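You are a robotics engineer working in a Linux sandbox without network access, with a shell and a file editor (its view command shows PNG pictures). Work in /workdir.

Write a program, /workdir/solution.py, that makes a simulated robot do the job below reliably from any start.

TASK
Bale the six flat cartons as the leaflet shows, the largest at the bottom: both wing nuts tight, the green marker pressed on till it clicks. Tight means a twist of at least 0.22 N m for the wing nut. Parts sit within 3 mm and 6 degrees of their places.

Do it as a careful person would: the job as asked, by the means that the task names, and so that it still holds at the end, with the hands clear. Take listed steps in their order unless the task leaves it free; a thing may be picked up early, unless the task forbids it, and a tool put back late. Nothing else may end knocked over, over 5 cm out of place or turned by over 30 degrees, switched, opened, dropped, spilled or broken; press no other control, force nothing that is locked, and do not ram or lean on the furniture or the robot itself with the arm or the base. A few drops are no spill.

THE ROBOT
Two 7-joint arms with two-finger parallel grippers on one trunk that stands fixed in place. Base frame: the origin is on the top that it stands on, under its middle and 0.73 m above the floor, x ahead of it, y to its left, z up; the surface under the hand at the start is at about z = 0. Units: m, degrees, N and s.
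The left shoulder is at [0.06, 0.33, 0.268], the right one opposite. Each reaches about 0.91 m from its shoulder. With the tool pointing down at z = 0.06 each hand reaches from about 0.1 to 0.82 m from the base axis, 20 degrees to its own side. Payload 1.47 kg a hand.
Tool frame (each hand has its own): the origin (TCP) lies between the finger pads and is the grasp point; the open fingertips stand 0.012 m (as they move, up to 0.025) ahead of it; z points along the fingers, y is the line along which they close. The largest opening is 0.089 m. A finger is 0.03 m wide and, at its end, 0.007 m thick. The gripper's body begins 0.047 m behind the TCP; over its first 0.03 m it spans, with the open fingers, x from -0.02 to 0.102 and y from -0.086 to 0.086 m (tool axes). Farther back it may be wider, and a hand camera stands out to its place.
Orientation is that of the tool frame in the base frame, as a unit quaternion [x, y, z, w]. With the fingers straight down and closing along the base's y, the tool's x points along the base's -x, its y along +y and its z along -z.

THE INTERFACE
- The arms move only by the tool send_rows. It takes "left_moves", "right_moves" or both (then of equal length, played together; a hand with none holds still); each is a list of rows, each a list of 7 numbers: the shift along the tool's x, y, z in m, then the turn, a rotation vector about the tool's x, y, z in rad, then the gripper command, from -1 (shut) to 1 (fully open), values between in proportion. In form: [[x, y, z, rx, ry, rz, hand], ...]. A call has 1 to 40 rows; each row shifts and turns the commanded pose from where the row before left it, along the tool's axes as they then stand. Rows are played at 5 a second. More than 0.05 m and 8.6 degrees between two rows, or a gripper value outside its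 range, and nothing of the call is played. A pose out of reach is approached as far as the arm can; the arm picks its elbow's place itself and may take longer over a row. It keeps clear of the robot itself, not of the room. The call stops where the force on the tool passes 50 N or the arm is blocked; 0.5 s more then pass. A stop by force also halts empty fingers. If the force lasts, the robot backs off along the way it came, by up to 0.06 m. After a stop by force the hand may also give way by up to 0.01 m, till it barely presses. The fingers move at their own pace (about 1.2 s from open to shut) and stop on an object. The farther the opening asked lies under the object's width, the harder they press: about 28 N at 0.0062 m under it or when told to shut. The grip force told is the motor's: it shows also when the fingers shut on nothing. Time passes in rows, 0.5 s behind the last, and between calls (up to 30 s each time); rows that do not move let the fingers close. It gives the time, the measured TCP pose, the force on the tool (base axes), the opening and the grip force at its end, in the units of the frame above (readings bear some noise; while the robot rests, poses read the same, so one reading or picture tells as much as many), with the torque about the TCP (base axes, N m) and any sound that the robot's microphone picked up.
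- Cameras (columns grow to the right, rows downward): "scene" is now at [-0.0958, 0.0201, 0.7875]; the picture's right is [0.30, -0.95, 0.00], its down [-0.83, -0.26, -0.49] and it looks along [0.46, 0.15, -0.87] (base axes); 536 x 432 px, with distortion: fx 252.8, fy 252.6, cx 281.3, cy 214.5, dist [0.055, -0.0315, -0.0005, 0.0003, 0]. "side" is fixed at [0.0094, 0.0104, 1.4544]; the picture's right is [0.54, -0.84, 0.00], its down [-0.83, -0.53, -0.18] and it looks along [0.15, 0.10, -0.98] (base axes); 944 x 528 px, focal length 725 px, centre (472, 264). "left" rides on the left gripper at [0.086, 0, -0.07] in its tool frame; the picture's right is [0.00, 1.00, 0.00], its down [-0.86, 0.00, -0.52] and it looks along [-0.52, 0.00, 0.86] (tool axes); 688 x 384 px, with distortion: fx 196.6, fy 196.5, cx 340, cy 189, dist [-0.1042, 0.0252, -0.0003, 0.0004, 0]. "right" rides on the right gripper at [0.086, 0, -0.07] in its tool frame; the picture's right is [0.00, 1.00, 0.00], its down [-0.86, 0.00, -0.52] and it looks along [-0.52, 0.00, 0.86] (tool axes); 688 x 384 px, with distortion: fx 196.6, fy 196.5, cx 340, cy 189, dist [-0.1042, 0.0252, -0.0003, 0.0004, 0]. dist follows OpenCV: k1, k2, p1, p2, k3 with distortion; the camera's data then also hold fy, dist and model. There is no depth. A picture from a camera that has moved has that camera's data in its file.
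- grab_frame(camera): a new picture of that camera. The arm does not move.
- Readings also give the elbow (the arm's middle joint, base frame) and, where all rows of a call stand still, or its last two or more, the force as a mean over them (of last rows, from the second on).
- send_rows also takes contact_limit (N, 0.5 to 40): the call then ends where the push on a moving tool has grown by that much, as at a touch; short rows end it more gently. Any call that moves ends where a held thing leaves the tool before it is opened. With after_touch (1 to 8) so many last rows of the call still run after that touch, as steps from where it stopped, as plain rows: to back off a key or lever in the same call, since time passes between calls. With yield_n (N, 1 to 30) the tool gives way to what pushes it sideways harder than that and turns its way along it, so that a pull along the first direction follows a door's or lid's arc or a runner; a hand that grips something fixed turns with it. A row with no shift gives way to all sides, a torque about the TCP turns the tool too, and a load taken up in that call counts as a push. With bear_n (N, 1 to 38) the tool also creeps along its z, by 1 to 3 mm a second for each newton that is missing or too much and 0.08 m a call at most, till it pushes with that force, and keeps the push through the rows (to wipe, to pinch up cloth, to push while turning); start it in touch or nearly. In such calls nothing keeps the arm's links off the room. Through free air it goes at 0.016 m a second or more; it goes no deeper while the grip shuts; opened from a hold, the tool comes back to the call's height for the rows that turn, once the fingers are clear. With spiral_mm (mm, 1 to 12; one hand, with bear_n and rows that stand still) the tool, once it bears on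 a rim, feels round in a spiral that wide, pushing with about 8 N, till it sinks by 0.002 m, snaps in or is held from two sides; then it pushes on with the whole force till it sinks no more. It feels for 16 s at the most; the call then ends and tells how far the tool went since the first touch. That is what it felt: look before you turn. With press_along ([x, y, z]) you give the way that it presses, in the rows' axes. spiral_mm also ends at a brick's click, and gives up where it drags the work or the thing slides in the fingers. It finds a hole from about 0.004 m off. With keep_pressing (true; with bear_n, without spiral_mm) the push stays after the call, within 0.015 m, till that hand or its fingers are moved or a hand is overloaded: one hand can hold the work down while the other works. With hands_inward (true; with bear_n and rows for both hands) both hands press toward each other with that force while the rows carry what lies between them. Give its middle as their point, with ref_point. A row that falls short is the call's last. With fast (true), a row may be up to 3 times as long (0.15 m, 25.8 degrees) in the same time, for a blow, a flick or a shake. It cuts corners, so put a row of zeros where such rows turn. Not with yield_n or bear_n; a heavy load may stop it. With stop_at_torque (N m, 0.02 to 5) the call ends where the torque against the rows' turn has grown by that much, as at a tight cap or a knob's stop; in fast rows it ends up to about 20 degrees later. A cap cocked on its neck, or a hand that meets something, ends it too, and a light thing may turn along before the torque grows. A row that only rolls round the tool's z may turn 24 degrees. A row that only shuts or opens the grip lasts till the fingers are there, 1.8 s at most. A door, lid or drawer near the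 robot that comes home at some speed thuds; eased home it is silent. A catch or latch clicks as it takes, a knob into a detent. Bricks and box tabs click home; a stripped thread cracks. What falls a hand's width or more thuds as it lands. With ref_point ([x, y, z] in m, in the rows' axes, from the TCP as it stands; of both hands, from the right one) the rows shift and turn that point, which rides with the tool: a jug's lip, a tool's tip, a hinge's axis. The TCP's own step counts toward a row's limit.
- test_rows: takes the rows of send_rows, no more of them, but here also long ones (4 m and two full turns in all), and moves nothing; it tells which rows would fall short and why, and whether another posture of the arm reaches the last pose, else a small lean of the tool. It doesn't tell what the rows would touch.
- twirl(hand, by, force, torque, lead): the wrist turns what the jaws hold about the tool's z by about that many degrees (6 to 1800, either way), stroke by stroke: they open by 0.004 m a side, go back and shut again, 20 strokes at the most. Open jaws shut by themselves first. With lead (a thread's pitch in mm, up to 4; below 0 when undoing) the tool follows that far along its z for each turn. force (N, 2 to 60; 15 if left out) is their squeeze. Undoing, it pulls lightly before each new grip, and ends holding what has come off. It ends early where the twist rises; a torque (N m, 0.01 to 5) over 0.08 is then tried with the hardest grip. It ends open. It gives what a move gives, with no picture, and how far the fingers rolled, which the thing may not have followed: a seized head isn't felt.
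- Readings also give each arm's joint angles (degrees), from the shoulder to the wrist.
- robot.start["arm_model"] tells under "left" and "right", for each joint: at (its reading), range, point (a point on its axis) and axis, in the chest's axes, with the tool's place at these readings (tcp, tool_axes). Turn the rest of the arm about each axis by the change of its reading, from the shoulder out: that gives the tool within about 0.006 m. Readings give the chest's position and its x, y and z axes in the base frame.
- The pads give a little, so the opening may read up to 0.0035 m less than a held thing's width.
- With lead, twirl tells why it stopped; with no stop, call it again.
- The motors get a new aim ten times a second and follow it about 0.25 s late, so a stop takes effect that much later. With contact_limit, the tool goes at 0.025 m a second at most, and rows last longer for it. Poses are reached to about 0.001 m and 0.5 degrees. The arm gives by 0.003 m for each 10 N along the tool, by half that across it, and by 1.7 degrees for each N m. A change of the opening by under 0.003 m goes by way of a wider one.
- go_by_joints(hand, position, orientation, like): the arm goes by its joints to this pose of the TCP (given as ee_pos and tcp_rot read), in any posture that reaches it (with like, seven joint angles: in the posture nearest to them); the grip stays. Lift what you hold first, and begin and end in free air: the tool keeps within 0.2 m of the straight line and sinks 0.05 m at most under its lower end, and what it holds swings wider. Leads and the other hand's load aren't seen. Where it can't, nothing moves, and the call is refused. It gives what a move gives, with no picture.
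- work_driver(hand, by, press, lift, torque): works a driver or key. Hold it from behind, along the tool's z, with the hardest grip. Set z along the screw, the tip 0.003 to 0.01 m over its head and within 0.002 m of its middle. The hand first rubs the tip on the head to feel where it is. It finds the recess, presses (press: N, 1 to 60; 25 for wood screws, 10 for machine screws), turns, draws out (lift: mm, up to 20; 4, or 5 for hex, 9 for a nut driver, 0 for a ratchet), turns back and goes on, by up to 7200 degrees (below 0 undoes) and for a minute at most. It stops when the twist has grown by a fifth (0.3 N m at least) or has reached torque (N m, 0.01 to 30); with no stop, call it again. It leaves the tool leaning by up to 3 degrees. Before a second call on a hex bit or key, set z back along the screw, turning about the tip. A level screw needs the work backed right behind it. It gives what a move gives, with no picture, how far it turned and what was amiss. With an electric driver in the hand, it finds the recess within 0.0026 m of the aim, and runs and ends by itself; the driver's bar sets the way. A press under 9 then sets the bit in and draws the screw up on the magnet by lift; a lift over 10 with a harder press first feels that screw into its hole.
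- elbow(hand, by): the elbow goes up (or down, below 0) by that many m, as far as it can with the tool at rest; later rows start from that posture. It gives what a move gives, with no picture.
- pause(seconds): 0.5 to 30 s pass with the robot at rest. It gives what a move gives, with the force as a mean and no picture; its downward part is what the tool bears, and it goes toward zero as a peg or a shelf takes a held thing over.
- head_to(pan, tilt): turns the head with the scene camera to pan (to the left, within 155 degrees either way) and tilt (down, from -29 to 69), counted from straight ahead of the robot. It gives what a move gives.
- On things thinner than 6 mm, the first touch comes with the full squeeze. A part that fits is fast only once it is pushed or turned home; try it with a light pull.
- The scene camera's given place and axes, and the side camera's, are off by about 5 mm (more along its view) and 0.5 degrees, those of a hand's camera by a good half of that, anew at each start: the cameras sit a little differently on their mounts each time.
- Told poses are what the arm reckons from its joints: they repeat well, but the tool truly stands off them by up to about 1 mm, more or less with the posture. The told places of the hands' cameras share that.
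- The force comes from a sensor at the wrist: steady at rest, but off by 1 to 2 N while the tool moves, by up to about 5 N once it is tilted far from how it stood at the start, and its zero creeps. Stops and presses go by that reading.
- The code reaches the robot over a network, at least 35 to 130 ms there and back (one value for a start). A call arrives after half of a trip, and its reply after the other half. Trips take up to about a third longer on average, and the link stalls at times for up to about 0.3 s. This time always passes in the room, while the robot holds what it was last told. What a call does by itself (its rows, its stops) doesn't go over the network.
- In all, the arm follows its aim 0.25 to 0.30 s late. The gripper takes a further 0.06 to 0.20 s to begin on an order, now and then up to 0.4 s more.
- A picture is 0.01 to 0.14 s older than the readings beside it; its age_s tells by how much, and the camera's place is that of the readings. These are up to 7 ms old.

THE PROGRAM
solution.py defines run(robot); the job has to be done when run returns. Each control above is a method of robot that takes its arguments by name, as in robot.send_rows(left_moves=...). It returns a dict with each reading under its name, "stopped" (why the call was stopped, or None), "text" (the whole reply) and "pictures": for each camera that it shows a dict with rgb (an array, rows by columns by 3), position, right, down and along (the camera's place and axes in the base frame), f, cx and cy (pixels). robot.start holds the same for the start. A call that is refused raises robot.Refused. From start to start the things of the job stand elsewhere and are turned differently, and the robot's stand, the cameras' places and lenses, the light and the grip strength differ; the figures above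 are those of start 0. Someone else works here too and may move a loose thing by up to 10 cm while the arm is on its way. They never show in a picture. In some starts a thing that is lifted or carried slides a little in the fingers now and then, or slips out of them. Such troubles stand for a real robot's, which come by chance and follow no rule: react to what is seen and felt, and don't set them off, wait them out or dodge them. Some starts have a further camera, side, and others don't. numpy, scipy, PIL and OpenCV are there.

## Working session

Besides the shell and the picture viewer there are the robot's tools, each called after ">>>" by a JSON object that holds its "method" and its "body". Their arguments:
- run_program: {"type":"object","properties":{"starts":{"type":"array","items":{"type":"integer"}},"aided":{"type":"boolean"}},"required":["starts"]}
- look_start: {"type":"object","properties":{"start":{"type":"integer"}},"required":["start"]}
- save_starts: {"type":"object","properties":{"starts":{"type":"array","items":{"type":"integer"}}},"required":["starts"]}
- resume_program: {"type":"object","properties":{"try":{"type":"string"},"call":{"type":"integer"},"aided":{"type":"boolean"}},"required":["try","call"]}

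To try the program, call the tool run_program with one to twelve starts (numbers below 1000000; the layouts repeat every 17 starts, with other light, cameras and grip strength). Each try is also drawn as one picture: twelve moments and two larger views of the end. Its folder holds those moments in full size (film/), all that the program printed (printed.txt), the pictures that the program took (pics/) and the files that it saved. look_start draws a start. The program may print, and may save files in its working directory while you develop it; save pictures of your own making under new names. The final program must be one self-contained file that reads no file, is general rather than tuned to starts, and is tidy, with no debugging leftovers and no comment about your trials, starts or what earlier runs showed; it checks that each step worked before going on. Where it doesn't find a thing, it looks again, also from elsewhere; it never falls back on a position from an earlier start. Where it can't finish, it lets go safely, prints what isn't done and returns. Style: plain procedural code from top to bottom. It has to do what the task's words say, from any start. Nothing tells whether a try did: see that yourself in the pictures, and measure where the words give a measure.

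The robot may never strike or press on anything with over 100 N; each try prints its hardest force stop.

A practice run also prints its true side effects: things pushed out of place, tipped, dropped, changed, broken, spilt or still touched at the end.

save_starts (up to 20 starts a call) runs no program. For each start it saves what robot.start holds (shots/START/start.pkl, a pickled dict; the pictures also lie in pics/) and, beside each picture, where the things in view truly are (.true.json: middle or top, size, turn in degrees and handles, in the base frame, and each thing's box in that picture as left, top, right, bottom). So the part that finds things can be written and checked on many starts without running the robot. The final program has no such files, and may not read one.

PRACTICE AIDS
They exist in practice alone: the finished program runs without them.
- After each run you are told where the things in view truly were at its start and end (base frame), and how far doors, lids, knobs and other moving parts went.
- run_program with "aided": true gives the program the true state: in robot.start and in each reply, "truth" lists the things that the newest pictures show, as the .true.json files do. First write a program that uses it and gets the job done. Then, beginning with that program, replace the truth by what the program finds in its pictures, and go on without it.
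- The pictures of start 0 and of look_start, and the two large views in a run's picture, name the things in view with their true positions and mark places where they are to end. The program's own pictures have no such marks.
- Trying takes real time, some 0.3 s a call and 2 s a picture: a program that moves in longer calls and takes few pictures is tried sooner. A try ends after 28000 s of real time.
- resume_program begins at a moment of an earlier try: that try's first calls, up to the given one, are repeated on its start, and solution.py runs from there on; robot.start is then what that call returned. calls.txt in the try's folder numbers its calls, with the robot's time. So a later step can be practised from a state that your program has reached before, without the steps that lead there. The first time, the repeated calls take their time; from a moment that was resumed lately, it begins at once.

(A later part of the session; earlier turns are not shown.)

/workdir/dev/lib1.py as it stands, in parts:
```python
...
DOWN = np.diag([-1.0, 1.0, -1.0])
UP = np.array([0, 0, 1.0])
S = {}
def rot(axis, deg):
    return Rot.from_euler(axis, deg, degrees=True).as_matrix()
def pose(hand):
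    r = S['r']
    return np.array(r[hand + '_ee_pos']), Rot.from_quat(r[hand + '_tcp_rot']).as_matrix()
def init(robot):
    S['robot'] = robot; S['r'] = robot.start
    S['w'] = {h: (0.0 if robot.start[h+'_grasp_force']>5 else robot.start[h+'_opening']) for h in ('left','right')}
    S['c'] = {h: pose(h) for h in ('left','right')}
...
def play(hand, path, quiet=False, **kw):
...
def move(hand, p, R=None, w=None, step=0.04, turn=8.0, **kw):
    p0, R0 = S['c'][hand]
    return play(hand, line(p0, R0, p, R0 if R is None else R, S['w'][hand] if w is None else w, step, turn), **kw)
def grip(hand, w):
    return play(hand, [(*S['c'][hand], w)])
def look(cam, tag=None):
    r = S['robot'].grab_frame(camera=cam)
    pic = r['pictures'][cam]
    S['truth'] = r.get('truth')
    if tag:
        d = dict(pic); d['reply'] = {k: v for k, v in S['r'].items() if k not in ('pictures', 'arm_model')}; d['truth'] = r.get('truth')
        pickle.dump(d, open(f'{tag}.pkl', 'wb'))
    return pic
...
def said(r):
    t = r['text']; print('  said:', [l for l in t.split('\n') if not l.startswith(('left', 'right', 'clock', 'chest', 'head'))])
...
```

View /workdir/pics/m.png

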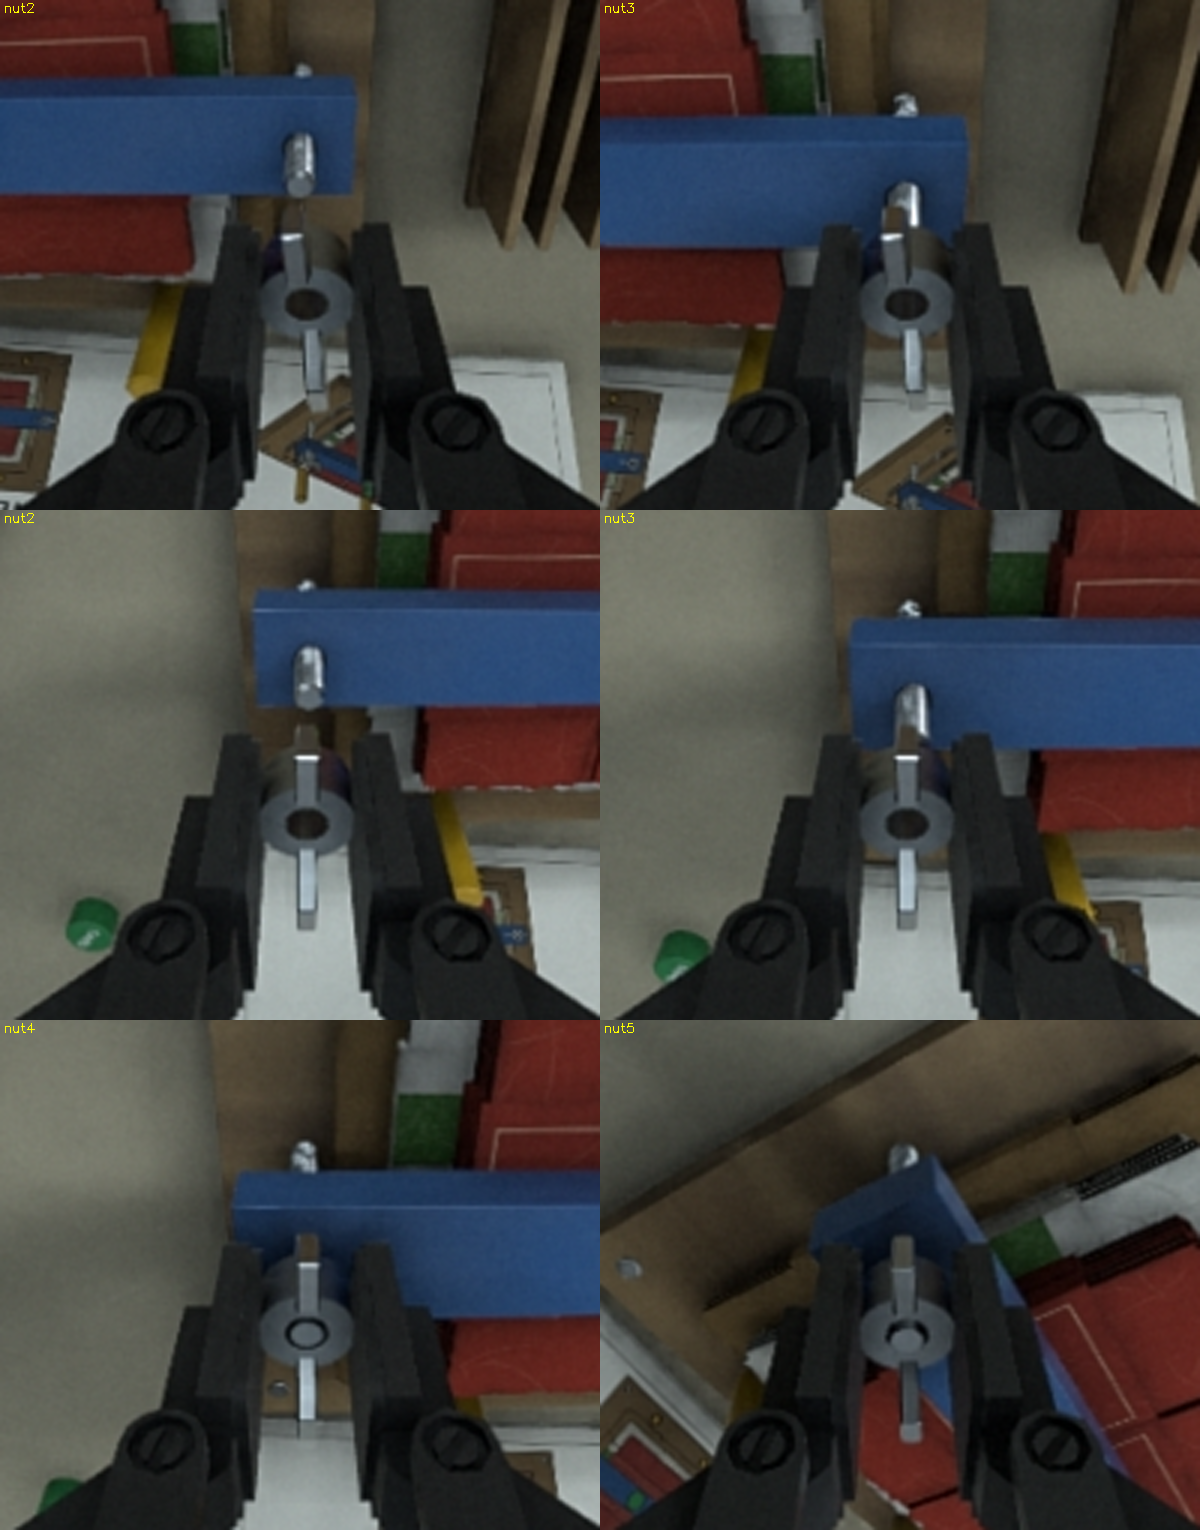

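```bash
cd /workdir
cat > dev/e15.py <<'EOF'
def tb(name, tag=''):
    t = S['r']['truth']; t = t['things'] if isinstance(t, dict) else t
    print('  ', tag, [(x['centre'], x['yaw'], x['tilt']) for x in t if any(n in x['name'] for n in name.split(',')) and x['centre'][2] > 0.02 and x['centre'][1] > 0.1], S['r']['right_contact_force'], S['r']['right_opening'], S['r']['right_ee_pos'], (S['r']['stopped'] or '')[:160], S['r']['clock'])
def run(robot):
    init(robot)
    s = np.array([0.3172, 0.2702, 0])
    move('right', S['c']['right'][0] + 0.008 * UP, quiet=True)
    for d in ((0,0),(1,0),(0,1),(-1,0),(0,-1),(0,0)):
        t = s + np.r_[d, 0] / 1000
        move('right', t + 0.134 * UP, quiet=True)
        move('right', t + 0.11 * UP, step=0.003, contact_limit=10, quiet=True); tb('nut', 'cl10 ' + str(d))
        move('right', np.r_[S['c']['right'][0][:2], 0.134], quiet=True)
    for d in ((2,0),(0,2),(-2,0),(0,-2),(2.5,2.5),(-2.5,-2.5)):
        t = s + np.r_[d, 0] / 1000
        move('right', t + 0.134 * UP, quiet=True)
        move('right', t + 0.11 * UP, step=0.003, contact_limit=3, quiet=True); tb('nut', 'touch ' + str(d))
        r = S['r'] = robot.send_rows(right_moves=[[0,0,0,0,0,0,-1]] * 2, bear_n=8, spiral_mm=4); S['c']['right'] = pose('right'); tb('nut', 'spiral'); said(r)
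        move('right', np.r_[S['c']['right'][0][:2], 0.134], quiet=True)
EOF
cat dev/lib1.py dev/e15.py > solution.py; tail -1 runs/017_start0/calls.txt
```

```text
309 505.9 s send_rows
```

>>> {"method": "resume_program", "body": {"try": "017_start0", "call": 309, "aided": true}}

```text
start 0: the program ran to its end; ended at 613 s after 43 calls; force stops 0; side effects: bale nut1 is still touched; picture: runs/018_start0/film.png
truly, at the start (base frame, m): guide post middle [0.221, -0.111, 0.043], turned 90.0 degrees; guide post middle [0.269, -0.111, 0.043], turned 90.0 degrees; guide post middle [0.221, -0.159, 0.043], turned 90.0 degrees; guide post middle [0.269, -0.159, 0.043], turned 90.0 degrees; large flat carton middle [0.315, 0.522, 0.098], turned 0.0 degrees; large flat carton middle [0.315, 0.454, 0.098], turned 0.0 degrees; medium flat carton middle [0.315, 0.492, 0.086], turned 0.0 degrees; medium flat carton middle [0.315, 0.39, 0.086], turned 0.0 degrees; small flat carton middle [0.315, 0.424, 0.073], turned 0.0 degrees; small flat carton middle [0.315, 0.356, 0.073], turned 0.0 degrees; press bar middle [0.239, -0.042, 0.014], turned 5.0 degrees; wing nut middle [0.348, -0.128, 0.012], turned -134.0 degrees; wing nut middle [0.431, -0.255, 0.012], turned -138.0 degrees; bale marker middle [0.528, -0.097, 0.009], turned -40.0 degrees; leaflet middle [0.569, 0.198, 0.133], turned -95.0 degrees
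truly, at the end (base frame, m): guide post middle [0.214, 0.21, 0.043], turned 104.0 degrees; guide post middle [0.417, 0.21, 0.043], turned 90.0 degrees; guide post middle [0.214, 0.09, 0.043], turned 90.0 degrees; guide post middle [0.417, 0.09, 0.043], turned 90.0 degrees; large flat carton middle [0.314, 0.15, 0.03], turned -90.0 degrees; large flat carton middle [0.312, 0.155, 0.024], turned -90.0 degrees; medium flat carton middle [0.315, 0.149, 0.044], turned -91.0 degrees; medium flat carton middle [0.315, 0.151, 0.037], turned -89.0 degrees; small flat carton middle [0.314, 0.151, 0.058], turned -89.0 degrees; small flat carton middle [0.314, 0.149, 0.051], turned -90.0 degrees; press bar middle [0.315, 0.15, 0.076], turned 90.0 degrees; wing nut middle [0.315, 0.031, 0.09], turned -98.0 degrees; wing nut middle [0.316, 0.269, 0.103], turned 19.0 degrees; bale marker middle [0.528, -0.097, 0.009], turned -40.0 degrees; leaflet middle [0.569, 0.198, 0.133], turned -95.0 degrees
truly, parts that move: green return box lid flap turns from 90 (shut) to 0 (open) degrees: -0 at the start, -0 to -0 on the way, -0 at the end; green return box right lid wing turns from 90 (shut) to 0 (open) degrees: 0 at the start, 0 to 0 on the way, 0 at the end
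F [-0.4, 1.0, 0.3] w 0.018 J [ 45  42  31  81 -24  59 -99] stopped in row 6 (right hand): the force on the tool changed by as muc 563.3
   touch (0, -2) [([0.315, 0.269, 0.097], 19.0, 0)] [-0.4, 1.0, 0.3] 0.018 [0.3166, 0.2681, 0.1215] stopped in row 6 (right hand): the force on the tool changed by as much as was asked; the commanded pose now lies on the row's line, as far along as the tool go 563.3
   spiral [([0.315, 0.269, 0.097], 18.0, 0)] [0.4, 1.5, -0.2] 0.018 [0.3164, 0.2684, 0.1205] stopped in row 2 (right hand): it sank and bears again, or is held from two sides; the commanded pose is now the measured one 573.9
  said: ['the right tool went since the first touch: [-0.0002, 0.0, -0.0011]', 'stops so far: 2, the hardest at 50 N', 'stopped in row 2 (right hand): it sank and bears again, or is held from two sides; the commanded pose is now the measured one']
r [0.3196 0.2723 0.134 ] e [-0.1 -0.4 24. ] [0.1 0.1 0.1] F [-0.1, 0.8, 0.3] w 0.018 J [ 45  42  31  79 -24  60 -98] stopped in row 2 (right hand): the force on the tool changed by as muc 578.1
   touch (2.5, 2.5) [([0.318, 0.273, 0.11], 18.0, 1)] [-0.1, 0.8, 0.3] 0.018 [0.3196, 0.2723, 0.134] stopped in row 2 (right hand): the force on the tool changed by as much as was asked; the commanded pose now lies on the row's line, as far along as the tool go 578.1
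   spiral [([0.315, 0.269, 0.097], 18.0, 0)] [1.0, 0.9, 0.3] 0.018 [0.3158, 0.2679, 0.1205] stopped in row 2 (right hand): it sank and bears again, or is held from two sides; the commanded pose is now the measured one 590.0
  said: ['the right tool went since the first touch: [-0.0037, -0.0044, -0.0135]', 'stops so far: 2, the hardest at 50 N', 'stopped in row 2 (right hand): it sank and bears again, or is held from two sides; the commanded pose is now the measured one']
r [0.3157 0.2683 0.1209] e [ 1.   0.6 10.9] [0. 0. 0.] F [2.7, 3.4, -1.8] w 0.018 J [ 45  42  31  82 -25  58 -97] stopped in row 7 (right hand): the force on the tool changed by as muc 594.6
   touch (-2.5, -2.5) [([0.315, 0.269, 0.097], 18.0, 0)] [2.7, 3.4, -1.8] 0.018 [0.3157, 0.2683, 0.1209] stopped in row 7 (right hand): the force on the tool changed by as much as was asked; the commanded pose now lies on the row's line, as far along as the tool go 594.6
   spiral [([0.315, 0.269, 0.097], 19.0, 0)] [-2.9, -6.3, 14.0] 0.018 [0.3159, 0.2685, 0.1189]  611.8
  said: ['the right tool went since the first touch: [0.0002, 0.0004, -0.0019]', 'stops so far: 2, the hardest at 50 N']
```

```bash
cd /workdir; cut -c1-330 runs/018_start0/printed.txt | grep -v '^r '
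```

```text
   cl10 (0, 0) [([0.317, 0.27, 0.109], 5.0, 6)] [-0.4, -0.7, 0.1] 0.0187 [0.3179, 0.2704, 0.1277] stopped in row 6 (right hand): the force on the tool changed by as much as was asked; the commanded pose now lies on the row's line, as far along as the tool go 509.6
   cl10 (1, 0) [([0.315, 0.269, 0.097], 8.0, 0)] [-0.6, 0.8, 0.1] 0.0187 [0.3171, 0.2697, 0.115] stopped in row 9 (right hand): the force on the tool changed by as much as was asked; the commanded pose now lies on the row's line, as far along as the tool go 513.9
   cl10 (0, 1) [([0.315, 0.269, 0.097], 20.0, 0)] [0.9, 0.6, 0.5] 0.0175 [0.3177, 0.2698, 0.1207] stopped in row 7 (right hand): the force on the tool changed by as much as was asked; the commanded pose now lies on the row's line, as far along as the tool go 519.1
   cl10 (-1, 0) [([0.313, 0.27, 0.11], 19.0, 3)] [-0.5, 0.8, 0.5] 0.018 [0.3159, 0.2703, 0.1337] stopped in row 4 (right hand): the force on the tool changed by as much as was asked; the commanded pose now lies on the row's line, as far along as the tool go 522.2
   cl10 (0, -1) [([0.315, 0.269, 0.097], 19.0, 0)] [-0.1, 0.6, 0.5] 0.018 [0.3178, 0.2695, 0.1207] stopped in row 8 (right hand): the force on the tool changed by as much as was asked; the commanded pose now lies on the row's line, as far along as the tool go 526.2
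   cl10 (0, 0) [([0.315, 0.269, 0.097], 20.0, 0)] [-0.2, 0.5, 0.3] 0.0175 [0.3173, 0.2697, 0.1216] stopped in row 6 (right hand): the force on the tool changed by as much as was asked; the commanded pose now lies on the row's line, as far along as the tool go 529.7
   touch (2, 0) [([0.316, 0.269, 0.102], 20.0, 0)] [-2.7, 0.0, -1.0] 0.0175 [0.318, 0.2699, 0.1273] stopped in row 4 (right hand): the force on the tool changed by as much as was asked; the commanded pose now lies on the row's line, as far along as the tool go 532.9
   spiral [([0.315, 0.269, 0.097], 20.0, 0)] [-1.5, 1.6, -0.8] 0.0175 [0.317, 0.269, 0.122] stopped in row 2 (right hand): it sank and bears again, or is held from two sides; the commanded pose is now the measured one 539.2
  said: ['the right tool went since the first touch: [-0.0003, -0.0005, -0.0004]', 'stops so far: 2, the hardest at 50 N', 'stopped in row 2 (right hand): it sank and bears again, or is held from two sides; the commanded pose is now the measured one']
   touch (0, 2) [([0.315, 0.27, 0.107], 20.0, 0)] [-0.3, -1.7, -1.5] 0.0175 [0.317, 0.2699, 0.1323] stopped in row 2 (right hand): the force on the tool changed by as much as was asked; the commanded pose now lies on the row's line, as far along as the tool go 542.6
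   spiral [([0.315, 0.269, 0.097], 19.0, 0)] [0.2, 0.4, -0.4] 0.0175 [0.3169, 0.2688, 0.1215] stopped in row 2 (right hand): it sank and bears again, or is held from two sides; the commanded pose is now the measured one 548.4
  said: ['the right tool went since the first touch: [-0.0003, -0.0009, -0.0004]', 'stops so far: 2, the hardest at 50 N', 'stopped in row 2 (right hand): it sank and bears again, or is held from two sides; the commanded pose is now the measured one']
   touch (-2, 0) [([0.315, 0.269, 0.097], 19.0, 0)] [2.3, -0.7, 1.0] 0.0175 [0.3167, 0.2688, 0.1218] stopped in row 5 (right hand): the force on the tool changed by as much as was asked; the commanded pose now lies on the row's line, as far along as the tool go 551.6
   spiral [([0.315, 0.269, 0.097], 19.0, 0)] [0.8, 1.3, 0.0] 0.018 [0.3166, 0.2683, 0.1213] stopped in row 2 (right hand): it sank and bears again, or is held from two sides; the commanded pose is now the measured one 558.2
  said: ['the right tool went since the first touch: [-0.0001, -0.0005, -0.0005]', 'stops so far: 2, the hardest at 50 N', 'stopped in row 2 (right hand): it sank and bears again, or is held from two sides; the commanded pose is now the measured one']
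   touch (0, -2) [([0.315, 0.269, 0.097], 19.0, 0)] [-0.4, 1.0, 0.3] 0.018 [0.3166, 0.2681, 0.1215] stopped in row 6 (right hand): the force on the tool changed by as much as was asked; the commanded pose now lies on the row's line, as far along as the tool go 563.3
   spiral [([0.315, 0.269, 0.097], 18.0, 0)] [0.4, 1.5, -0.2] 0.018 [0.3164, 0.2684, 0.1205] stopped in row 2 (right hand): it sank and bears again, or is held from two sides; the commanded pose is now the measured one 573.9
  said: ['the right tool went since the first touch: [-0.0002, 0.0, -0.0011]', 'stops so far: 2, the hardest at 50 N', 'stopped in row 2 (right hand): it sank and bears again, or is held from two sides; the commanded pose is now the measured one']
   touch (2.5, 2.5) [([0.318, 0.273, 0.11], 18.0, 1)] [-0.1, 0.8, 0.3] 0.018 [0.3196, 0.2723, 0.134] stopped in row 2 (right hand): the force on the tool changed by as much as was asked; the commanded pose now lies on the row's line, as far along as the tool go 578.1
   spiral [([0.315, 0.269, 0.097], 18.0, 0)] [1.0, 0.9, 0.3] 0.018 [0.3158, 0.2679, 0.1205] stopped in row 2 (right hand): it sank and bears again, or is held from two sides; the commanded pose is now the measured one 590.0
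  said: ['the right tool went since the first touch: [-0.0037, -0.0044, -0.0135]', 'stops so far: 2, the hardest at 50 N', 'stopped in row 2 (right hand): it sank and bears again, or is held from two sides; the commanded pose is now the measured one']
   touch (-2.5, -2.5) [([0.315, 0.269, 0.097], 18.0, 0)] [2.7, 3.4, -1.8] 0.018 [0.3157, 0.2683, 0.1209] stopped in row 7 (right hand): the force on the tool changed by as much as was asked; the commanded pose now lies on the row's line, as far along as the tool go 594.6
   spiral [([0.315, 0.269, 0.097], 19.0, 0)] [-2.9, -6.3, 14.0] 0.018 [0.3159, 0.2685, 0.1189]  611.8
  said: ['the right tool went since the first touch: [0.0002, 0.0004, -0.0019]', 'stops so far: 2, the hardest at 50 N']
```

```bash
cd /workdir
ls runs | tail -3; sed -n '308,320p' runs/018_start0/calls.txt
```

```text
016_start0
017_start0
018_start0
308 504.6 s send_rows
309 506.1 s send_rows
310 507.1 s send_rows
311 507.9 s send_rows
312 509.6 s send_rows
313 510.4 s send_rows
314 511.3 s send_rows
315 513.9 s send_rows
316 515.5 s send_rows
317 517.1 s send_rows
318 519.1 s send_rows
319 519.9 s send_rows
320 520.7 s send_rows
```

```bash
cd /workdir; cat > dev/e16.py <<'EOF'
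def tb(name, tag=''):
    t = S['r']['truth']; t = t['things'] if isinstance(t, dict) else t
    print('  ', tag, [(x['centre'], x['yaw'], x['tilt']) for x in t if any(n in x['name'] for n in name.split(',')) and x['centre'][2] > 0.02 and x['centre'][1] > 0.1], S['r']['right_contact_force'], S['r']['right_moment'], S['r']['right_opening'], S['r']['right_ee_pos'], (S['r']['stopped'] or '')[:60], S['r']['clock'])
def turn(hand, deg, dz=0, w=None, per=22, **kw):
    p, R = S['c'][hand]; n = int(np.ceil(abs(deg) / per)); w = S['w'][hand] if w is None else w
    return play(hand, [(p - UP * dz * i / n, rot('z', -deg * i / n) @ R, w) for i in range(1, n + 1)], quiet=True, **kw)
def run(robot):
    init(robot)
    grip('right', 0.062)
    s = np.array([0.3155, 0.2705, 0]); z = 0.1145
    for k in range(20):
        move('right', s + z * UP, rot('z', 8 - 90) @ DOWN, quiet=True) if k else None
        move('right', s + z * UP, rot('z', 8) @ DOWN, quiet=True)
        grip('right', 0)
        if k < 2: r = turn('right', 180, bear_n=4)
        else: r = turn('right', 180, dz=0.00062, stop_at_torque=0.25)
        tb('nut,bar', 'turn')
        z = max(z - 0.00062, 0.1065)
        if r['stopped']:
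            said(r); break
        grip('right', 0.062)
    look('right', 'tight0')
    r = S['r'] = robot.pause(seconds=0.5); tb('nut,bar', 'pause')
EOF
cat dev/lib1.py dev/e16.py > solution.py
```

```text
(no output)
```

>>> {"method": "resume_program", "body": {"try": "018_start0", "call": 315, "aided": true}}

```text
start 0: the program ran to its end; ended at 666 s after 66 calls; force stops 0; side effects: bale nut1 is still touched; picture: runs/019_start0/film.png
truly, at the start (base frame, m): guide post middle [0.221, -0.111, 0.043], turned 90.0 degrees; guide post middle [0.269, -0.111, 0.043], turned 90.0 degrees; guide post middle [0.221, -0.159, 0.043], turned 90.0 degrees; guide post middle [0.269, -0.159, 0.043], turned 90.0 degrees; large flat carton middle [0.315, 0.522, 0.098], turned 0.0 degrees; large flat carton middle [0.315, 0.454, 0.098], turned 0.0 degrees; medium flat carton middle [0.315, 0.492, 0.086], turned 0.0 degrees; medium flat carton middle [0.315, 0.39, 0.086], turned 0.0 degrees; small flat carton middle [0.315, 0.424, 0.073], turned 0.0 degrees; small flat carton middle [0.315, 0.356, 0.073], turned 0.0 degrees; press bar middle [0.239, -0.042, 0.014], turned 5.0 degrees; wing nut middle [0.348, -0.128, 0.012], turned -134.0 degrees; wing nut middle [0.431, -0.255, 0.012], turned -138.0 degrees; bale marker middle [0.528, -0.097, 0.009], turned -40.0 degrees; leaflet middle [0.569, 0.198, 0.133], turned -95.0 degrees
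truly, at the end (base frame, m): guide post middle [0.214, 0.21, 0.043], turned 104.0 degrees; guide post middle [0.417, 0.21, 0.043], turned 90.0 degrees; guide post middle [0.214, 0.09, 0.043], turned 90.0 degrees; guide post middle [0.417, 0.09, 0.043], turned 90.0 degrees; large flat carton middle [0.314, 0.15, 0.03], turned -90.0 degrees; large flat carton middle [0.312, 0.155, 0.024], turned -90.0 degrees; medium flat carton middle [0.315, 0.149, 0.044], turned -91.0 degrees; medium flat carton middle [0.315, 0.151, 0.037], turned -89.0 degrees; small flat carton middle [0.314, 0.151, 0.059], turned -89.0 degrees; small flat carton middle [0.314, 0.149, 0.051], turned -90.0 degrees; press bar middle [0.315, 0.15, 0.076], turned 90.0 degrees; wing nut middle [0.315, 0.031, 0.09], turned -98.0 degrees; wing nut middle [0.315, 0.269, 0.089], turned -82.0 degrees; bale marker middle [0.528, -0.097, 0.009], turned -40.0 degrees; leaflet middle [0.569, 0.198, 0.133], turned -95.0 degrees
 [0.3157 0.2699 0.1103] e [ 0.1 -0.7  0.6] [-0.2 -0.  -0. ] F [-0.5, -1.5, 0.2] w 0.0175 J [  43   49   37   74  -30   67 -106]  614.8
   turn [([0.315, 0.15, 0.076], 90.0, 0), ([0.315, 0.269, 0.091], -149.0, 0)] [-3.0, -4.9, 2.0] [-0.21, 0.11, 0.01] 0.0175 [0.3143, 0.2696, 0.109]  617.2
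r [0.314  0.2698 0.109 ] e [-0.3  0.2  0. ] [-0.1  0.1  0.2] F [-0.2, 0.9, -0.3] w 0.0617 J [63 43  6 75 -4 62 61]  619.0
r [0.3152 0.2694 0.1089] e [-0.1 -1.3 -0.1] [ 0.2 -0.1 -0.2] F [0.0, -1.9, 0.6] w 0.0175 J [  43   49   37   74  -30   66 -106]  627.2
   turn [([0.315, 0.15, 0.076], 90.0, 0), ([0.315, 0.269, 0.091], 31.0, 0)] [-1.0, -2.8, 0.0] [-0.09, -0.05, 0.03] 0.0175 [0.3145, 0.2695, 0.1079]  629.7
r [0.3152 0.2706 0.1082] e [0.2 0.7 0. ] [0.1 0.1 0.2] F [-0.2, 1.0, -0.1] w 0.0619 J [63 43  6 75 -4 62 61]  631.3
r [0.3153 0.2698 0.1081] e [-0.2 -1.  -0.3] [-0.1 -0.1 -0.1] F [0.2, -1.4, 0.3] w 0.0175 J [  43   49   37   74  -30   66 -106]  638.9
   turn [([0.315, 0.15, 0.076], 90.0, 0), ([0.315, 0.269, 0.09], -149.0, 0)] [-0.5, -3.3, 0.1] [-0.07, -0.02, 0.03] 0.0175 [0.3146, 0.2698, 0.1069]  641.3
r [0.3149 0.2695 0.107 ] e [-0.2 -0.7 -0.4] [-0.   0.2  0.2] F [0.0, 0.9, 0.2] w 0.0619 J [63 43  6 75 -4 62 61]  643.4
r [0.3161 0.2699 0.1073] e [ 0.6 -0.8 -0.4] [-0.2 -0.1 -0.1] F [-0.3, -2.1, 0.8] w 0.0175 J [  43   49   37   74  -30   67 -106]  651.2
   turn [([0.315, 0.15, 0.076], 90.0, 0), ([0.315, 0.269, 0.089], 31.0, 0)] [-2.4, -3.8, 0.8] [-0.12, 0.16, 0.03] 0.0175 [0.3141, 0.2698, 0.106]  653.6
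r [0.3139 0.2699 0.106 ] e [-0.2  0.1  0. ] [ 0. -0.  0.] F [0.1, 1.0, 0.0] w 0.0617 J [63 44  6 74 -4 63 61]  655.7
r [0.3154 0.2698 0.1077] e [ 0.  -0.5  0.4] [ 0.   0.  -0.2] F [-0.2, -0.8, 0.2] w 0.0175 J [  42   49   38   74  -30   66 -106]  663.3
r [0.3149 0.2698 0.107 ] e [-0.5 -0.3  0.2] [ 0.1  0.2 75.9] F [-0.3, 1.0, -0.2] w 0.0185 J [ 54  44  19  75 -15  63  -9] stopped in row 7 (right hand): the torque grew by the amount asked; th 665.2
   turn [([0.315, 0.15, 0.076], 90.0, 0), ([0.315, 0.269, 0.089], -83.0, 0)] [-0.3, 1.0, -0.2] [-0.18, -0.09, -0.17] 0.0185 [0.3149, 0.2698, 0.107] stopped in row 7 (right hand): the torque grew by the amount 665.2
  said: ['stops so far: 2, the hardest at 50 N', 'stopped in row 7 (right hand): the torque grew by the amount asked; the commanded pose is now the measured one']
   pause [([0.315, 0.15, 0.076], 90.0, 0), ([0.315, 0.269, 0.089], -82.0, 0)] [-0.3, 1.4, -0.1] [-0.14, -0.14, -0.11] 0.0185 [0.3148, 0.2698, 0.107]  666.4
```

```bash
cd /workdir; cut -c1-250 runs/019_start0/printed.txt | grep -v '^r '; tail -1 runs/019_start0/calls.txt
```

```text
   turn [([0.315, 0.15, 0.076], 90.0, 0), ([0.315, 0.269, 0.096], -170.0, 0)] [-2.1, -5.6, 3.4] [-0.23, 0.01, 0.04] 0.0187 [0.3149, 0.2696, 0.1123]  520.5
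   turn [([0.315, 0.15, 0.076], 90.0, 0), ([0.315, 0.269, 0.096], 29.0, 0)] [-1.0, -3.8, 3.8] [-0.13, -0.02, 0.05] 0.0175 [0.3163, 0.2698, 0.1127]  532.8
   turn [([0.315, 0.15, 0.076], 90.0, 0), ([0.315, 0.269, 0.095], -150.0, 0)] [-3.5, -4.7, 1.1] [-0.09, 0.13, 0.03] 0.0175 [0.3136, 0.2696, 0.1115]  545.3
   turn [([0.315, 0.15, 0.076], 90.0, 0), ([0.315, 0.269, 0.094], 31.0, 0)] [-2.2, -1.9, -0.2] [-0.15, 0.13, 0.04] 0.0175 [0.3142, 0.2695, 0.1106]  557.2
   turn [([0.315, 0.15, 0.076], 90.0, 0), ([0.315, 0.269, 0.094], -150.0, 0)] [-3.1, -2.3, 0.0] [-0.13, 0.17, 0.04] 0.0175 [0.3137, 0.2696, 0.111]  569.1
   turn [([0.315, 0.15, 0.076], 90.0, 0), ([0.315, 0.269, 0.093], 30.0, 0)] [-1.7, -3.9, 1.4] [-0.15, 0.09, 0.04] 0.0175 [0.3142, 0.2696, 0.1103]  580.7
   turn [([0.315, 0.15, 0.076], 90.0, 0), ([0.315, 0.269, 0.092], -150.0, 0)] [-5.9, -6.1, 2.4] [-0.29, 0.08, -0.04] 0.0175 [0.3132, 0.2695, 0.1089]  593.0
   turn [([0.315, 0.15, 0.076], 90.0, 0), ([0.315, 0.269, 0.092], 30.0, 0)] [-0.3, -0.9, -0.4] [-0.16, 0.12, 0.03] 0.0175 [0.3136, 0.2696, 0.1098]  605.1
   turn [([0.315, 0.15, 0.076], 90.0, 0), ([0.315, 0.269, 0.091], -149.0, 0)] [-3.0, -4.9, 2.0] [-0.21, 0.11, 0.01] 0.0175 [0.3143, 0.2696, 0.109]  617.2
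   turn [([0.315, 0.15, 0.076], 90.0, 0), ([0.315, 0.269, 0.091], 31.0, 0)] [-1.0, -2.8, 0.0] [-0.09, -0.05, 0.03] 0.0175 [0.3145, 0.2695, 0.1079]  629.7
   turn [([0.315, 0.15, 0.076], 90.0, 0), ([0.315, 0.269, 0.09], -149.0, 0)] [-0.5, -3.3, 0.1] [-0.07, -0.02, 0.03] 0.0175 [0.3146, 0.2698, 0.1069]  641.3
   turn [([0.315, 0.15, 0.076], 90.0, 0), ([0.315, 0.269, 0.089], 31.0, 0)] [-2.4, -3.8, 0.8] [-0.12, 0.16, 0.03] 0.0175 [0.3141, 0.2698, 0.106]  653.6
   turn [([0.315, 0.15, 0.076], 90.0, 0), ([0.315, 0.269, 0.089], -83.0, 0)] [-0.3, 1.0, -0.2] [-0.18, -0.09, -0.17] 0.0185 [0.3149, 0.2698, 0.107] stopped in row 7 (right hand): the torque grew by the amount 665.2
  said: ['stops so far: 2, the hardest at 50 N', 'stopped in row 7 (right hand): the torque grew by the amount asked; the commanded pose is now the measured one']
   pause [([0.315, 0.15, 0.076], 90.0, 0), ([0.315, 0.269, 0.089], -82.0, 0)] [-0.3, 1.4, -0.1] [-0.14, -0.14, -0.11] 0.0185 [0.3148, 0.2698, 0.107]  666.4
381 666.4 s pause
```

```bash
cd /workdir; cat > dev/e17.py <<'EOF'
def tb(name, tag=''):
    t = S['r']['truth']; t = t['things'] if isinstance(t, dict) else t
    R = pose('right')[1]
    print('  ', tag, round(np.degrees(np.arctan2(-R[1,0], -R[0,0])),1), [(x['centre'][2], x['yaw']) for x in t if any(n in x['name'] for n in name.split(',')) and x['centre'][2] > 0.02 and x['centre'][1] > 0.2], S['r']['right_contact_force'], S['r']['right_moment'], S['r']['right_opening'], S['r']['right_grasp_force'], (S['r']['stopped'] or '')[:60], [l for l in S['r']['text'].split('\n') if not l.startswith(('left', 'right', 'clock', 'chest', 'head', 'stops so'))])
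def run(robot):
    init(robot)
    for k in range(40):
        r = S['r'] = robot.send_rows(right_moves=[[0,0,0,0,0,np.radians(3),-1], [0,0,0,0,0,0,-1], [0,0,0,0,0,0,-1], [0,0,0,0,0,0,-1], [0,0,0,0,0,0,-1]])
        tb('nut', str(k))
        if abs(r['right_moment'][2]) > 2.5: break
EOF
cat dev/lib1.py dev/e17.py > solution.py
```

```text
(no output)
```

>>> {"method": "resume_program", "body": {"try": "019_start0", "call": 381, "aided": true}}

```text
start 0: the program ran to its end; ended at 732 s after 40 calls; force stops 0; side effects: bale nut1 is still touched; picture: runs/020_start0/film.png
truly, at the start (base frame, m): guide post middle [0.221, -0.111, 0.043], turned 90.0 degrees; guide post middle [0.269, -0.111, 0.043], turned 90.0 degrees; guide post middle [0.221, -0.159, 0.043], turned 90.0 degrees; guide post middle [0.269, -0.159, 0.043], turned 90.0 degrees; large flat carton middle [0.315, 0.522, 0.098], turned 0.0 degrees; large flat carton middle [0.315, 0.454, 0.098], turned 0.0 degrees; medium flat carton middle [0.315, 0.492, 0.086], turned 0.0 degrees; medium flat carton middle [0.315, 0.39, 0.086], turned 0.0 degrees; small flat carton middle [0.315, 0.424, 0.073], turned 0.0 degrees; small flat carton middle [0.315, 0.356, 0.073], turned 0.0 degrees; press bar middle [0.239, -0.042, 0.014], turned 5.0 degrees; wing nut middle [0.348, -0.128, 0.012], turned -134.0 degrees; wing nut middle [0.431, -0.255, 0.012], turned -138.0 degrees; bale marker middle [0.528, -0.097, 0.009], turned -40.0 degrees; leaflet middle [0.569, 0.198, 0.133], turned -95.0 degrees
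truly, at the end (base frame, m): guide post middle [0.214, 0.21, 0.043], turned 104.0 degrees; guide post middle [0.417, 0.21, 0.043], turned 90.0 degrees; guide post middle [0.214, 0.09, 0.043], turned 90.0 degrees; guide post middle [0.417, 0.09, 0.043], turned 90.0 degrees; large flat carton middle [0.314, 0.15, 0.03], turned -90.0 degrees; large flat carton middle [0.312, 0.155, 0.024], turned -90.0 degrees; medium flat carton middle [0.315, 0.149, 0.044], turned -91.0 degrees; medium flat carton middle [0.315, 0.151, 0.037], turned -89.0 degrees; small flat carton middle [0.314, 0.151, 0.059], turned -89.0 degrees; small flat carton middle [0.314, 0.149, 0.051], turned -90.0 degrees; press bar middle [0.314, 0.15, 0.076], turned 90.0 degrees; wing nut middle [0.315, 0.031, 0.09], turned -98.0 degrees; wing nut middle [0.315, 0.269, 0.089], turned -177.0 degrees; bale marker middle [0.528, -0.097, 0.009], turned -40.0 degrees; leaflet middle [0.569, 0.198, 0.133], turned -95.0 degrees
-103.0)] [0.1, -0.1, 0.9] [-0.27, 0.02, 0.45] 0.018 28.2  []
   11 -130.7 [(0.089, -106.0)] [0.1, -0.3, 1.0] [-0.3, 0.04, 0.48] 0.0185 28.0  []
   12 -133.7 [(0.089, -108.0)] [0.9, 2.3, -0.3] [-0.25, 0.01, 0.5] 0.0185 27.1  []
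   13 -136.8 [(0.089, -111.0)] [-0.2, 0.1, 0.0] [0.1, -0.11, 0.6] 0.0185 27.8  []
   14 -139.6 [(0.089, -114.0)] [0.7, 2.2, -0.1] [-0.19, -0.03, 0.62] 0.0185 28.0  []
   15 -142.4 [(0.089, -117.0)] [0.9, 2.5, 0.0] [-0.11, -0.07, 0.65] 0.0187 27.4  []
   16 -145.4 [(0.089, -120.0)] [-0.1, -1.0, 1.2] [-0.01, -0.04, 0.67] 0.0187 27.7  []
   17 -148.2 [(0.089, -122.0)] [0.5, 2.9, -0.3] [-0.09, -0.08, 0.71] 0.0187 28.0  []
   18 -151.3 [(0.089, -125.0)] [0.0, -1.1, 1.1] [-0.01, -0.07, 0.74] 0.0187 27.8  []
   19 -154.3 [(0.089, -128.0)] [0.2, -0.3, -0.2] [0.22, -0.2, 0.83] 0.0187 28.0  []
   20 -157.3 [(0.089, -131.0)] [0.0, -0.7, -0.3] [-0.09, -0.11, 0.78] 0.0187 27.8  []
   21 -160.2 [(0.089, -133.0)] [-0.1, -1.0, 0.0] [-0.03, -0.11, 0.91] 0.0192 28.2  []
   22 -162.9 [(0.089, -136.0)] [1.2, 2.7, -0.1] [-0.25, 0.08, 0.91] 0.0192 28.1  []
   23 -165.9 [(0.089, -139.0)] [0.7, 2.0, -0.3] [0.1, -0.21, 0.99] 0.0192 27.5  []
   24 -168.8 [(0.089, -142.0)] [0.6, -0.5, -0.2] [-0.34, 0.18, 1.03] 0.0197 27.2  []
   25 -171.9 [(0.089, -145.0)] [0.4, -0.5, -0.2] [-0.03, -0.15, 1.02] 0.0197 28.0  []
   26 -175.0 [(0.089, -147.0)] [1.4, 2.4, -0.1] [-0.21, 0.12, 1.01] 0.0199 28.6  []
   27 -177.9 [(0.089, -150.0)] [-0.3, -0.2, -0.3] [-0.12, -0.11, 1.07] 0.0199 28.1  []
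   28 179.3 [(0.089, -152.0)] [1.1, 2.2, 0.1] [-0.07, -0.1, 1.04] 0.0204 27.6  []
   29 176.3 [(0.089, -154.0)] [1.3, 0.2, 0.0] [-0.31, 0.34, 1.14] 0.0209 28.1  []
   30 173.1 [(0.089, -157.0)] [-0.5, -0.8, 0.0] [-0.02, -0.27, 1.14] 0.0216 28.5  []
   31 170.2 [(0.089, -159.0)] [0.2, 0.6, -0.1] [0.05, -0.32, 1.11] 0.0221 27.4  []
   32 167.4 [(0.089, -161.0)] [0.4, -0.4, -0.2] [-0.21, 0.14, 1.27] 0.0223 28.3  []
   33 164.4 [(0.089, -163.0)] [-0.3, -1.3, 0.6] [-0.05, -0.24, 1.26] 0.0233 28.1  []
   34 161.4 [(0.089, -166.0)] [-1.9, -1.9, -0.2] [-0.23, 0.23, 1.33] 0.0235 27.7  []
   35 158.4 [(0.089, -168.0)] [1.0, 0.7, -0.1] [-0.22, 0.34, 1.31] 0.0245 27.7  []
   36 155.5 [(0.089, -170.0)] [1.7, 1.2, 0.0] [-0.21, 0.31, 1.27] 0.0247 28.2  []
   37 152.6 [(0.089, -172.0)] [-1.2, 0.4, -0.3] [-0.07, -0.2, 1.27] 0.0252 27.8  []
   38 149.7 [(0.089, -174.0)] [0.4, 0.9, -0.3] [-0.18, 0.36, 1.45] 0.0259 28.0  []
   39 146.6 [(0.089, -177.0)] [0.0, -0.9, 0.7] [-0.15, 0.17, 1.43] 0.0264 28.1  []
```

```bash
cd /workdir; cut -c1-250 runs/020_start0/printed.txt | head -28
```

```text
   0 -98.7 [(0.089, -82.0)] [-0.3, 0.8, -0.1] [-0.13, 0.03, -0.06] 0.018 28.1  []
   1 -102.0 [(0.089, -82.0)] [0.0, 1.2, -0.1] [-0.11, 0.0, -0.05] 0.018 27.8  []
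   2 -104.5 [(0.089, -82.0)] [0.0, 0.8, 0.0] [-0.13, -0.07, 0.11] 0.0175 27.6  []
   3 -107.2 [(0.089, -83.0)] [0.2, 0.9, 0.1] [-0.21, 0.03, 0.23] 0.0175 27.5  []
   4 -110.2 [(0.089, -86.0)] [-0.2, 1.9, -0.1] [-0.05, -0.12, 0.35] 0.0175 28.0  []
   5 -113.1 [(0.089, -89.0)] [0.6, 1.1, -0.2] [-0.2, 0.04, 0.33] 0.018 27.7  []
   6 -116.2 [(0.089, -92.0)] [-0.3, -0.4, 0.7] [-0.08, -0.12, 0.33] 0.018 27.8  []
   7 -118.9 [(0.089, -94.0)] [-0.6, -0.3, 0.8] [-0.14, -0.01, 0.41] 0.018 27.2  []
   8 -122.0 [(0.089, -97.0)] [0.0, 0.9, -0.2] [-0.14, -0.11, 0.39] 0.018 28.1  []
   9 -124.8 [(0.089, -100.0)] [0.6, 1.4, -0.2] [-0.16, -0.01, 0.47] 0.018 27.7  []
   10 -127.7 [(0.089, -103.0)] [0.1, -0.1, 0.9] [-0.27, 0.02, 0.45] 0.018 28.2  []
   11 -130.7 [(0.089, -106.0)] [0.1, -0.3, 1.0] [-0.3, 0.04, 0.48] 0.0185 28.0  []
   12 -133.7 [(0.089, -108.0)] [0.9, 2.3, -0.3] [-0.25, 0.01, 0.5] 0.0185 27.1  []
   13 -136.8 [(0.089, -111.0)] [-0.2, 0.1, 0.0] [0.1, -0.11, 0.6] 0.0185 27.8  []
   14 -139.6 [(0.089, -114.0)] [0.7, 2.2, -0.1] [-0.19, -0.03, 0.62] 0.0185 28.0  []
   15 -142.4 [(0.089, -117.0)] [0.9, 2.5, 0.0] [-0.11, -0.07, 0.65] 0.0187 27.4  []
   16 -145.4 [(0.089, -120.0)] [-0.1, -1.0, 1.2] [-0.01, -0.04, 0.67] 0.0187 27.7  []
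   17 -148.2 [(0.089, -122.0)] [0.5, 2.9, -0.3] [-0.09, -0.08, 0.71] 0.0187 28.0  []
   18 -151.3 [(0.089, -125.0)] [0.0, -1.1, 1.1] [-0.01, -0.07, 0.74] 0.0187 27.8  []
   19 -154.3 [(0.089, -128.0)] [0.2, -0.3, -0.2] [0.22, -0.2, 0.83] 0.0187 28.0  []
   20 -157.3 [(0.089, -131.0)] [0.0, -0.7, -0.3] [-0.09, -0.11, 0.78] 0.0187 27.8  []
   21 -160.2 [(0.089, -133.0)] [-0.1, -1.0, 0.0] [-0.03, -0.11, 0.91] 0.0192 28.2  []
   22 -162.9 [(0.089, -136.0)] [1.2, 2.7, -0.1] [-0.25, 0.08, 0.91] 0.0192 28.1  []
   23 -165.9 [(0.089, -139.0)] [0.7, 2.0, -0.3] [0.1, -0.21, 0.99] 0.0192 27.5  []
   24 -168.8 [(0.089, -142.0)] [0.6, -0.5, -0.2] [-0.34, 0.18, 1.03] 0.0197 27.2  []
   25 -171.9 [(0.089, -145.0)] [0.4, -0.5, -0.2] [-0.03, -0.15, 1.02] 0.0197 28.0  []
   26 -175.0 [(0.089, -147.0)] [1.4, 2.4, -0.1] [-0.21, 0.12, 1.01] 0.0199 28.6  []
   27 -177.9 [(0.089, -150.0)] [-0.3, -0.2, -0.3] [-0.12, -0.11, 1.07] 0.0199 28.1  []
```

```bash
cd /workdir
cat > dev/e18.py <<'EOF'
def tb(name, tag=''):
    t = S['r']['truth']; t = t['things'] if isinstance(t, dict) else t
    R = pose('right')[1]
    print('  ', tag, round(np.degrees(np.arctan2(-R[1,0], -R[0,0])),1), [(x['centre'], x['yaw'], x['tilt']) for x in t if any(n in x['name'] for n in name.split(','))], S['r']['right_ee_pos'], S['r']['right_contact_force'], S['r']['right_moment'][2], S['r']['right_opening'], (S['r']['stopped'] or '')[:60], [l for l in S['r']['text'].split('\n') if not l.startswith(('left', 'right', 'clock', 'chest', 'head', 'stop'))])
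def run(robot):
    init(robot)
    grip('right', 0.062)
    move('right', S['c']['right'][0] + 0.06 * UP, quiet=True)
    c = np.array([0.528, -0.097, 0])
    move('right', c + 0.17 * UP, rot('z', -90) @ DOWN, w=0.05, quiet=True); look('right', 'mk0')
    for k in range(3):
        move('right', c + 0.0295 * UP, w=0.05, quiet=True); look('right', 'mk1')
        grip('right', 0); look('right', 'mk2')
        move('right', c + 0.16 * UP, quiet=True); tb('marker')
        if S['r']['right_opening'] > 0.015: break
    s = np.array([0.315, 0.15, 0])
    move('right', s + 0.16 * UP, rot('z', 0) @ DOWN, quiet=True); look('right', 'mk3'); tb('marker')
    move('right', s + 0.13 * UP, quiet=True); look('right', 'mk4'); tb('marker')
    move('right', s + 0.10 * UP, step=0.003, contact_limit=3, quiet=True); look('right', 'mk5'); tb('marker', 'touch')
    r = S['r'] = robot.send_rows(right_moves=[[0,0,0,0,0,0,-1]] * 2, bear_n=8, spiral_mm=4); S['c']['right'] = pose('right'); tb('marker', 'spiral')
    for f in (5, 10, 15, 20, 25, 30):
        r = S['r'] = robot.send_rows(right_moves=[[0,0,0,0,0,0,-1]] * 6, bear_n=f); S['c']['right'] = pose('right'); tb('marker,bar', 'bear %d' % f)
    look('right', 'mk6')
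    grip('right', 0.05)
    move('right', S['c']['right'][0] + 0.06 * UP, quiet=True); tb('marker'); look('right', 'mk7')
EOF
cat dev/lib1.py dev/e18.py > solution.py
```

```text
(no output)
```

>>> {"method": "resume_program", "body": {"try": "020_start0", "call": 394, "aided": true}}

```text
start 0: the program ran to its end; ended at 722 s after 26 calls; force stops 0; side effects: none; picture: runs/021_start0/film.png
truly, at the start (base frame, m): guide post middle [0.221, -0.111, 0.043], turned 90.0 degrees; guide post middle [0.269, -0.111, 0.043], turned 90.0 degrees; guide post middle [0.221, -0.159, 0.043], turned 90.0 degrees; guide post middle [0.269, -0.159, 0.043], turned 90.0 degrees; large flat carton middle [0.315, 0.522, 0.098], turned 0.0 degrees; large flat carton middle [0.315, 0.454, 0.098], turned 0.0 degrees; medium flat carton middle [0.315, 0.492, 0.086], turned 0.0 degrees; medium flat carton middle [0.315, 0.39, 0.086], turned 0.0 degrees; small flat carton middle [0.315, 0.424, 0.073], turned 0.0 degrees; small flat carton middle [0.315, 0.356, 0.073], turned 0.0 degrees; press bar middle [0.239, -0.042, 0.014], turned 5.0 degrees; wing nut middle [0.348, -0.128, 0.012], turned -134.0 degrees; wing nut middle [0.431, -0.255, 0.012], turned -138.0 degrees; bale marker middle [0.528, -0.097, 0.009], turned -40.0 degrees; leaflet middle [0.569, 0.198, 0.133], turned -95.0 degrees
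truly, at the end (base frame, m): guide post middle [0.214, 0.21, 0.043], turned 104.0 degrees; guide post middle [0.417, 0.21, 0.043], turned 90.0 degrees; guide post middle [0.214, 0.09, 0.043], turned 90.0 degrees; guide post middle [0.417, 0.09, 0.043], turned 90.0 degrees; large flat carton middle [0.314, 0.15, 0.03], turned -90.0 degrees; large flat carton middle [0.312, 0.155, 0.024], turned -90.0 degrees; medium flat carton middle [0.315, 0.149, 0.044], turned -91.0 degrees; medium flat carton middle [0.315, 0.151, 0.037], turned -89.0 degrees; small flat carton middle [0.314, 0.152, 0.059], turned -89.0 degrees; small flat carton middle [0.315, 0.15, 0.051], turned -90.0 degrees; press bar middle [0.315, 0.151, 0.076], turned 90.0 degrees; wing nut middle [0.315, 0.031, 0.09], turned -98.0 degrees; wing nut middle [0.315, 0.269, 0.089], turned -108.0 degrees; bale marker middle [0.315, 0.152, 0.087], turned 55.0 degrees; leaflet middle [0.588, 0.197, 0.133], turned -91.0 degrees
truly, parts that move: green return box lid flap turns from 90 (shut) to 0 (open) degrees: -0 at the start, -0 to -0 on the way, -0 at the end
r [0.3149 0.2697 0.1067] e [ 0.3 -0.1 -0.1] [-0.  -0.  -1.1] F [0.0, 1.0, -0.2] w 0.0624 J [ 58  43  12  75 -10  62  27]  689.2
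r [ 0.5278 -0.0969  0.0299] e [-0.2  0.1  0.2] [-0.3 -0.3  0.1] F [-0.1, 0.5, 0.6] w 0.0276 J [ 18  27   9 116  -7  37 -58]  696.1
    -90.2 [([0.529, -0.097, 0.14], -40.0, 0)] [0.5287, -0.097, 0.161] [0.1, 0.9, 0.0] 0.0 0.0276  []
    0.3 [([0.314, 0.15, 0.139], 51.0, 0)] [0.3142, 0.1503, 0.1597] [-0.1, 0.7, -0.4] 0.01 0.0276  []
    0.2 [([0.315, 0.149, 0.11], 51.0, 0)] [0.3159, 0.15, 0.131] [0.0, 1.0, -0.3] 0.0 0.0276  []
r [0.3151 0.1502 0.1094] e [0.1 0.2 9.4] [0.  0.1 0.1] F [-0.1, 2.1, -0.5] w 0.0276 J [  36   25   29  108  -15   51 -108] stopped in row 9 (right hand): the force on the tool changed by as muc 704.2
   touch 0.2 [([0.315, 0.15, 0.089], 51.0, 0)] [0.3151, 0.1502, 0.1094] [-0.1, 2.1, -0.5] 0.0 0.0276 stopped in row 9 (right hand): the force on the tool changed []
   spiral -0.0 [([0.315, 0.15, 0.087], 51.0, 0)] [0.3151, 0.1506, 0.108] [0.0, 0.6, -0.6] -0.03 0.0276 stopped in row 2 (right hand): it sank and bears again, or i ['the right tool went since the first touch: [-0.0004, 0.0004, -0.001]', 'heard: snap']
   bear 5 0.1 [([0.315, 0.15, 0.076], 90.0, 0), ([0.315, 0.15, 0.087], 51.0, 0)] [0.3151, 0.1506, 0.108] [-1.0, -1.7, 3.8] -0.03 0.0276  []
   bear 10 0.1 [([0.315, 0.15, 0.076], 90.0, 0), ([0.315, 0.15, 0.087], 51.0, 0)] [0.3151, 0.1507, 0.108] [-2.5, -4.8, 9.5] -0.03 0.0276  []
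   bear 15 0.1 [([0.315, 0.15, 0.076], 90.0, 0), ([0.315, 0.15, 0.087], 51.0, 0)] [0.3151, 0.1507, 0.108] [-3.9, -7.7, 15.2] -0.03 0.0276  []
   bear 20 0.0 [([0.315, 0.15, 0.076], 90.0, 0), ([0.315, 0.15, 0.087], 54.0, 0)] [0.3161, 0.151, 0.1049] [-3.3, -10.4, 18.6] -0.02 0.0276  []
   bear 25 0.1 [([0.315, 0.151, 0.074], 90.0, 0), ([0.315, 0.151, 0.085], 54.0, 0)] [0.3164, 0.1517, 0.1025] [-5.2, -12.4, 25.3] -0.03 0.0276  []
   bear 30 0.1 [([0.315, 0.151, 0.074], 90.0, 0), ([0.315, 0.151, 0.085], 54.0, 0)] [0.3165, 0.152, 0.1023] [-5.4, -15.0, 30.7] -0.01 0.0276  []
r [0.3167 0.1524 0.1041] e [0.2 0.4 1.8] [0.1 0.1 0. ] F [-0.1, 0.8, -0.4] w 0.0497 J [  36   26   29  108  -16   50 -107]  721.2
    0.1 [([0.315, 0.152, 0.087], 55.0, 0)] [0.3154, 0.1513, 0.1446] [0.5, 0.3, -0.3] -0.01 0.0497  []
```

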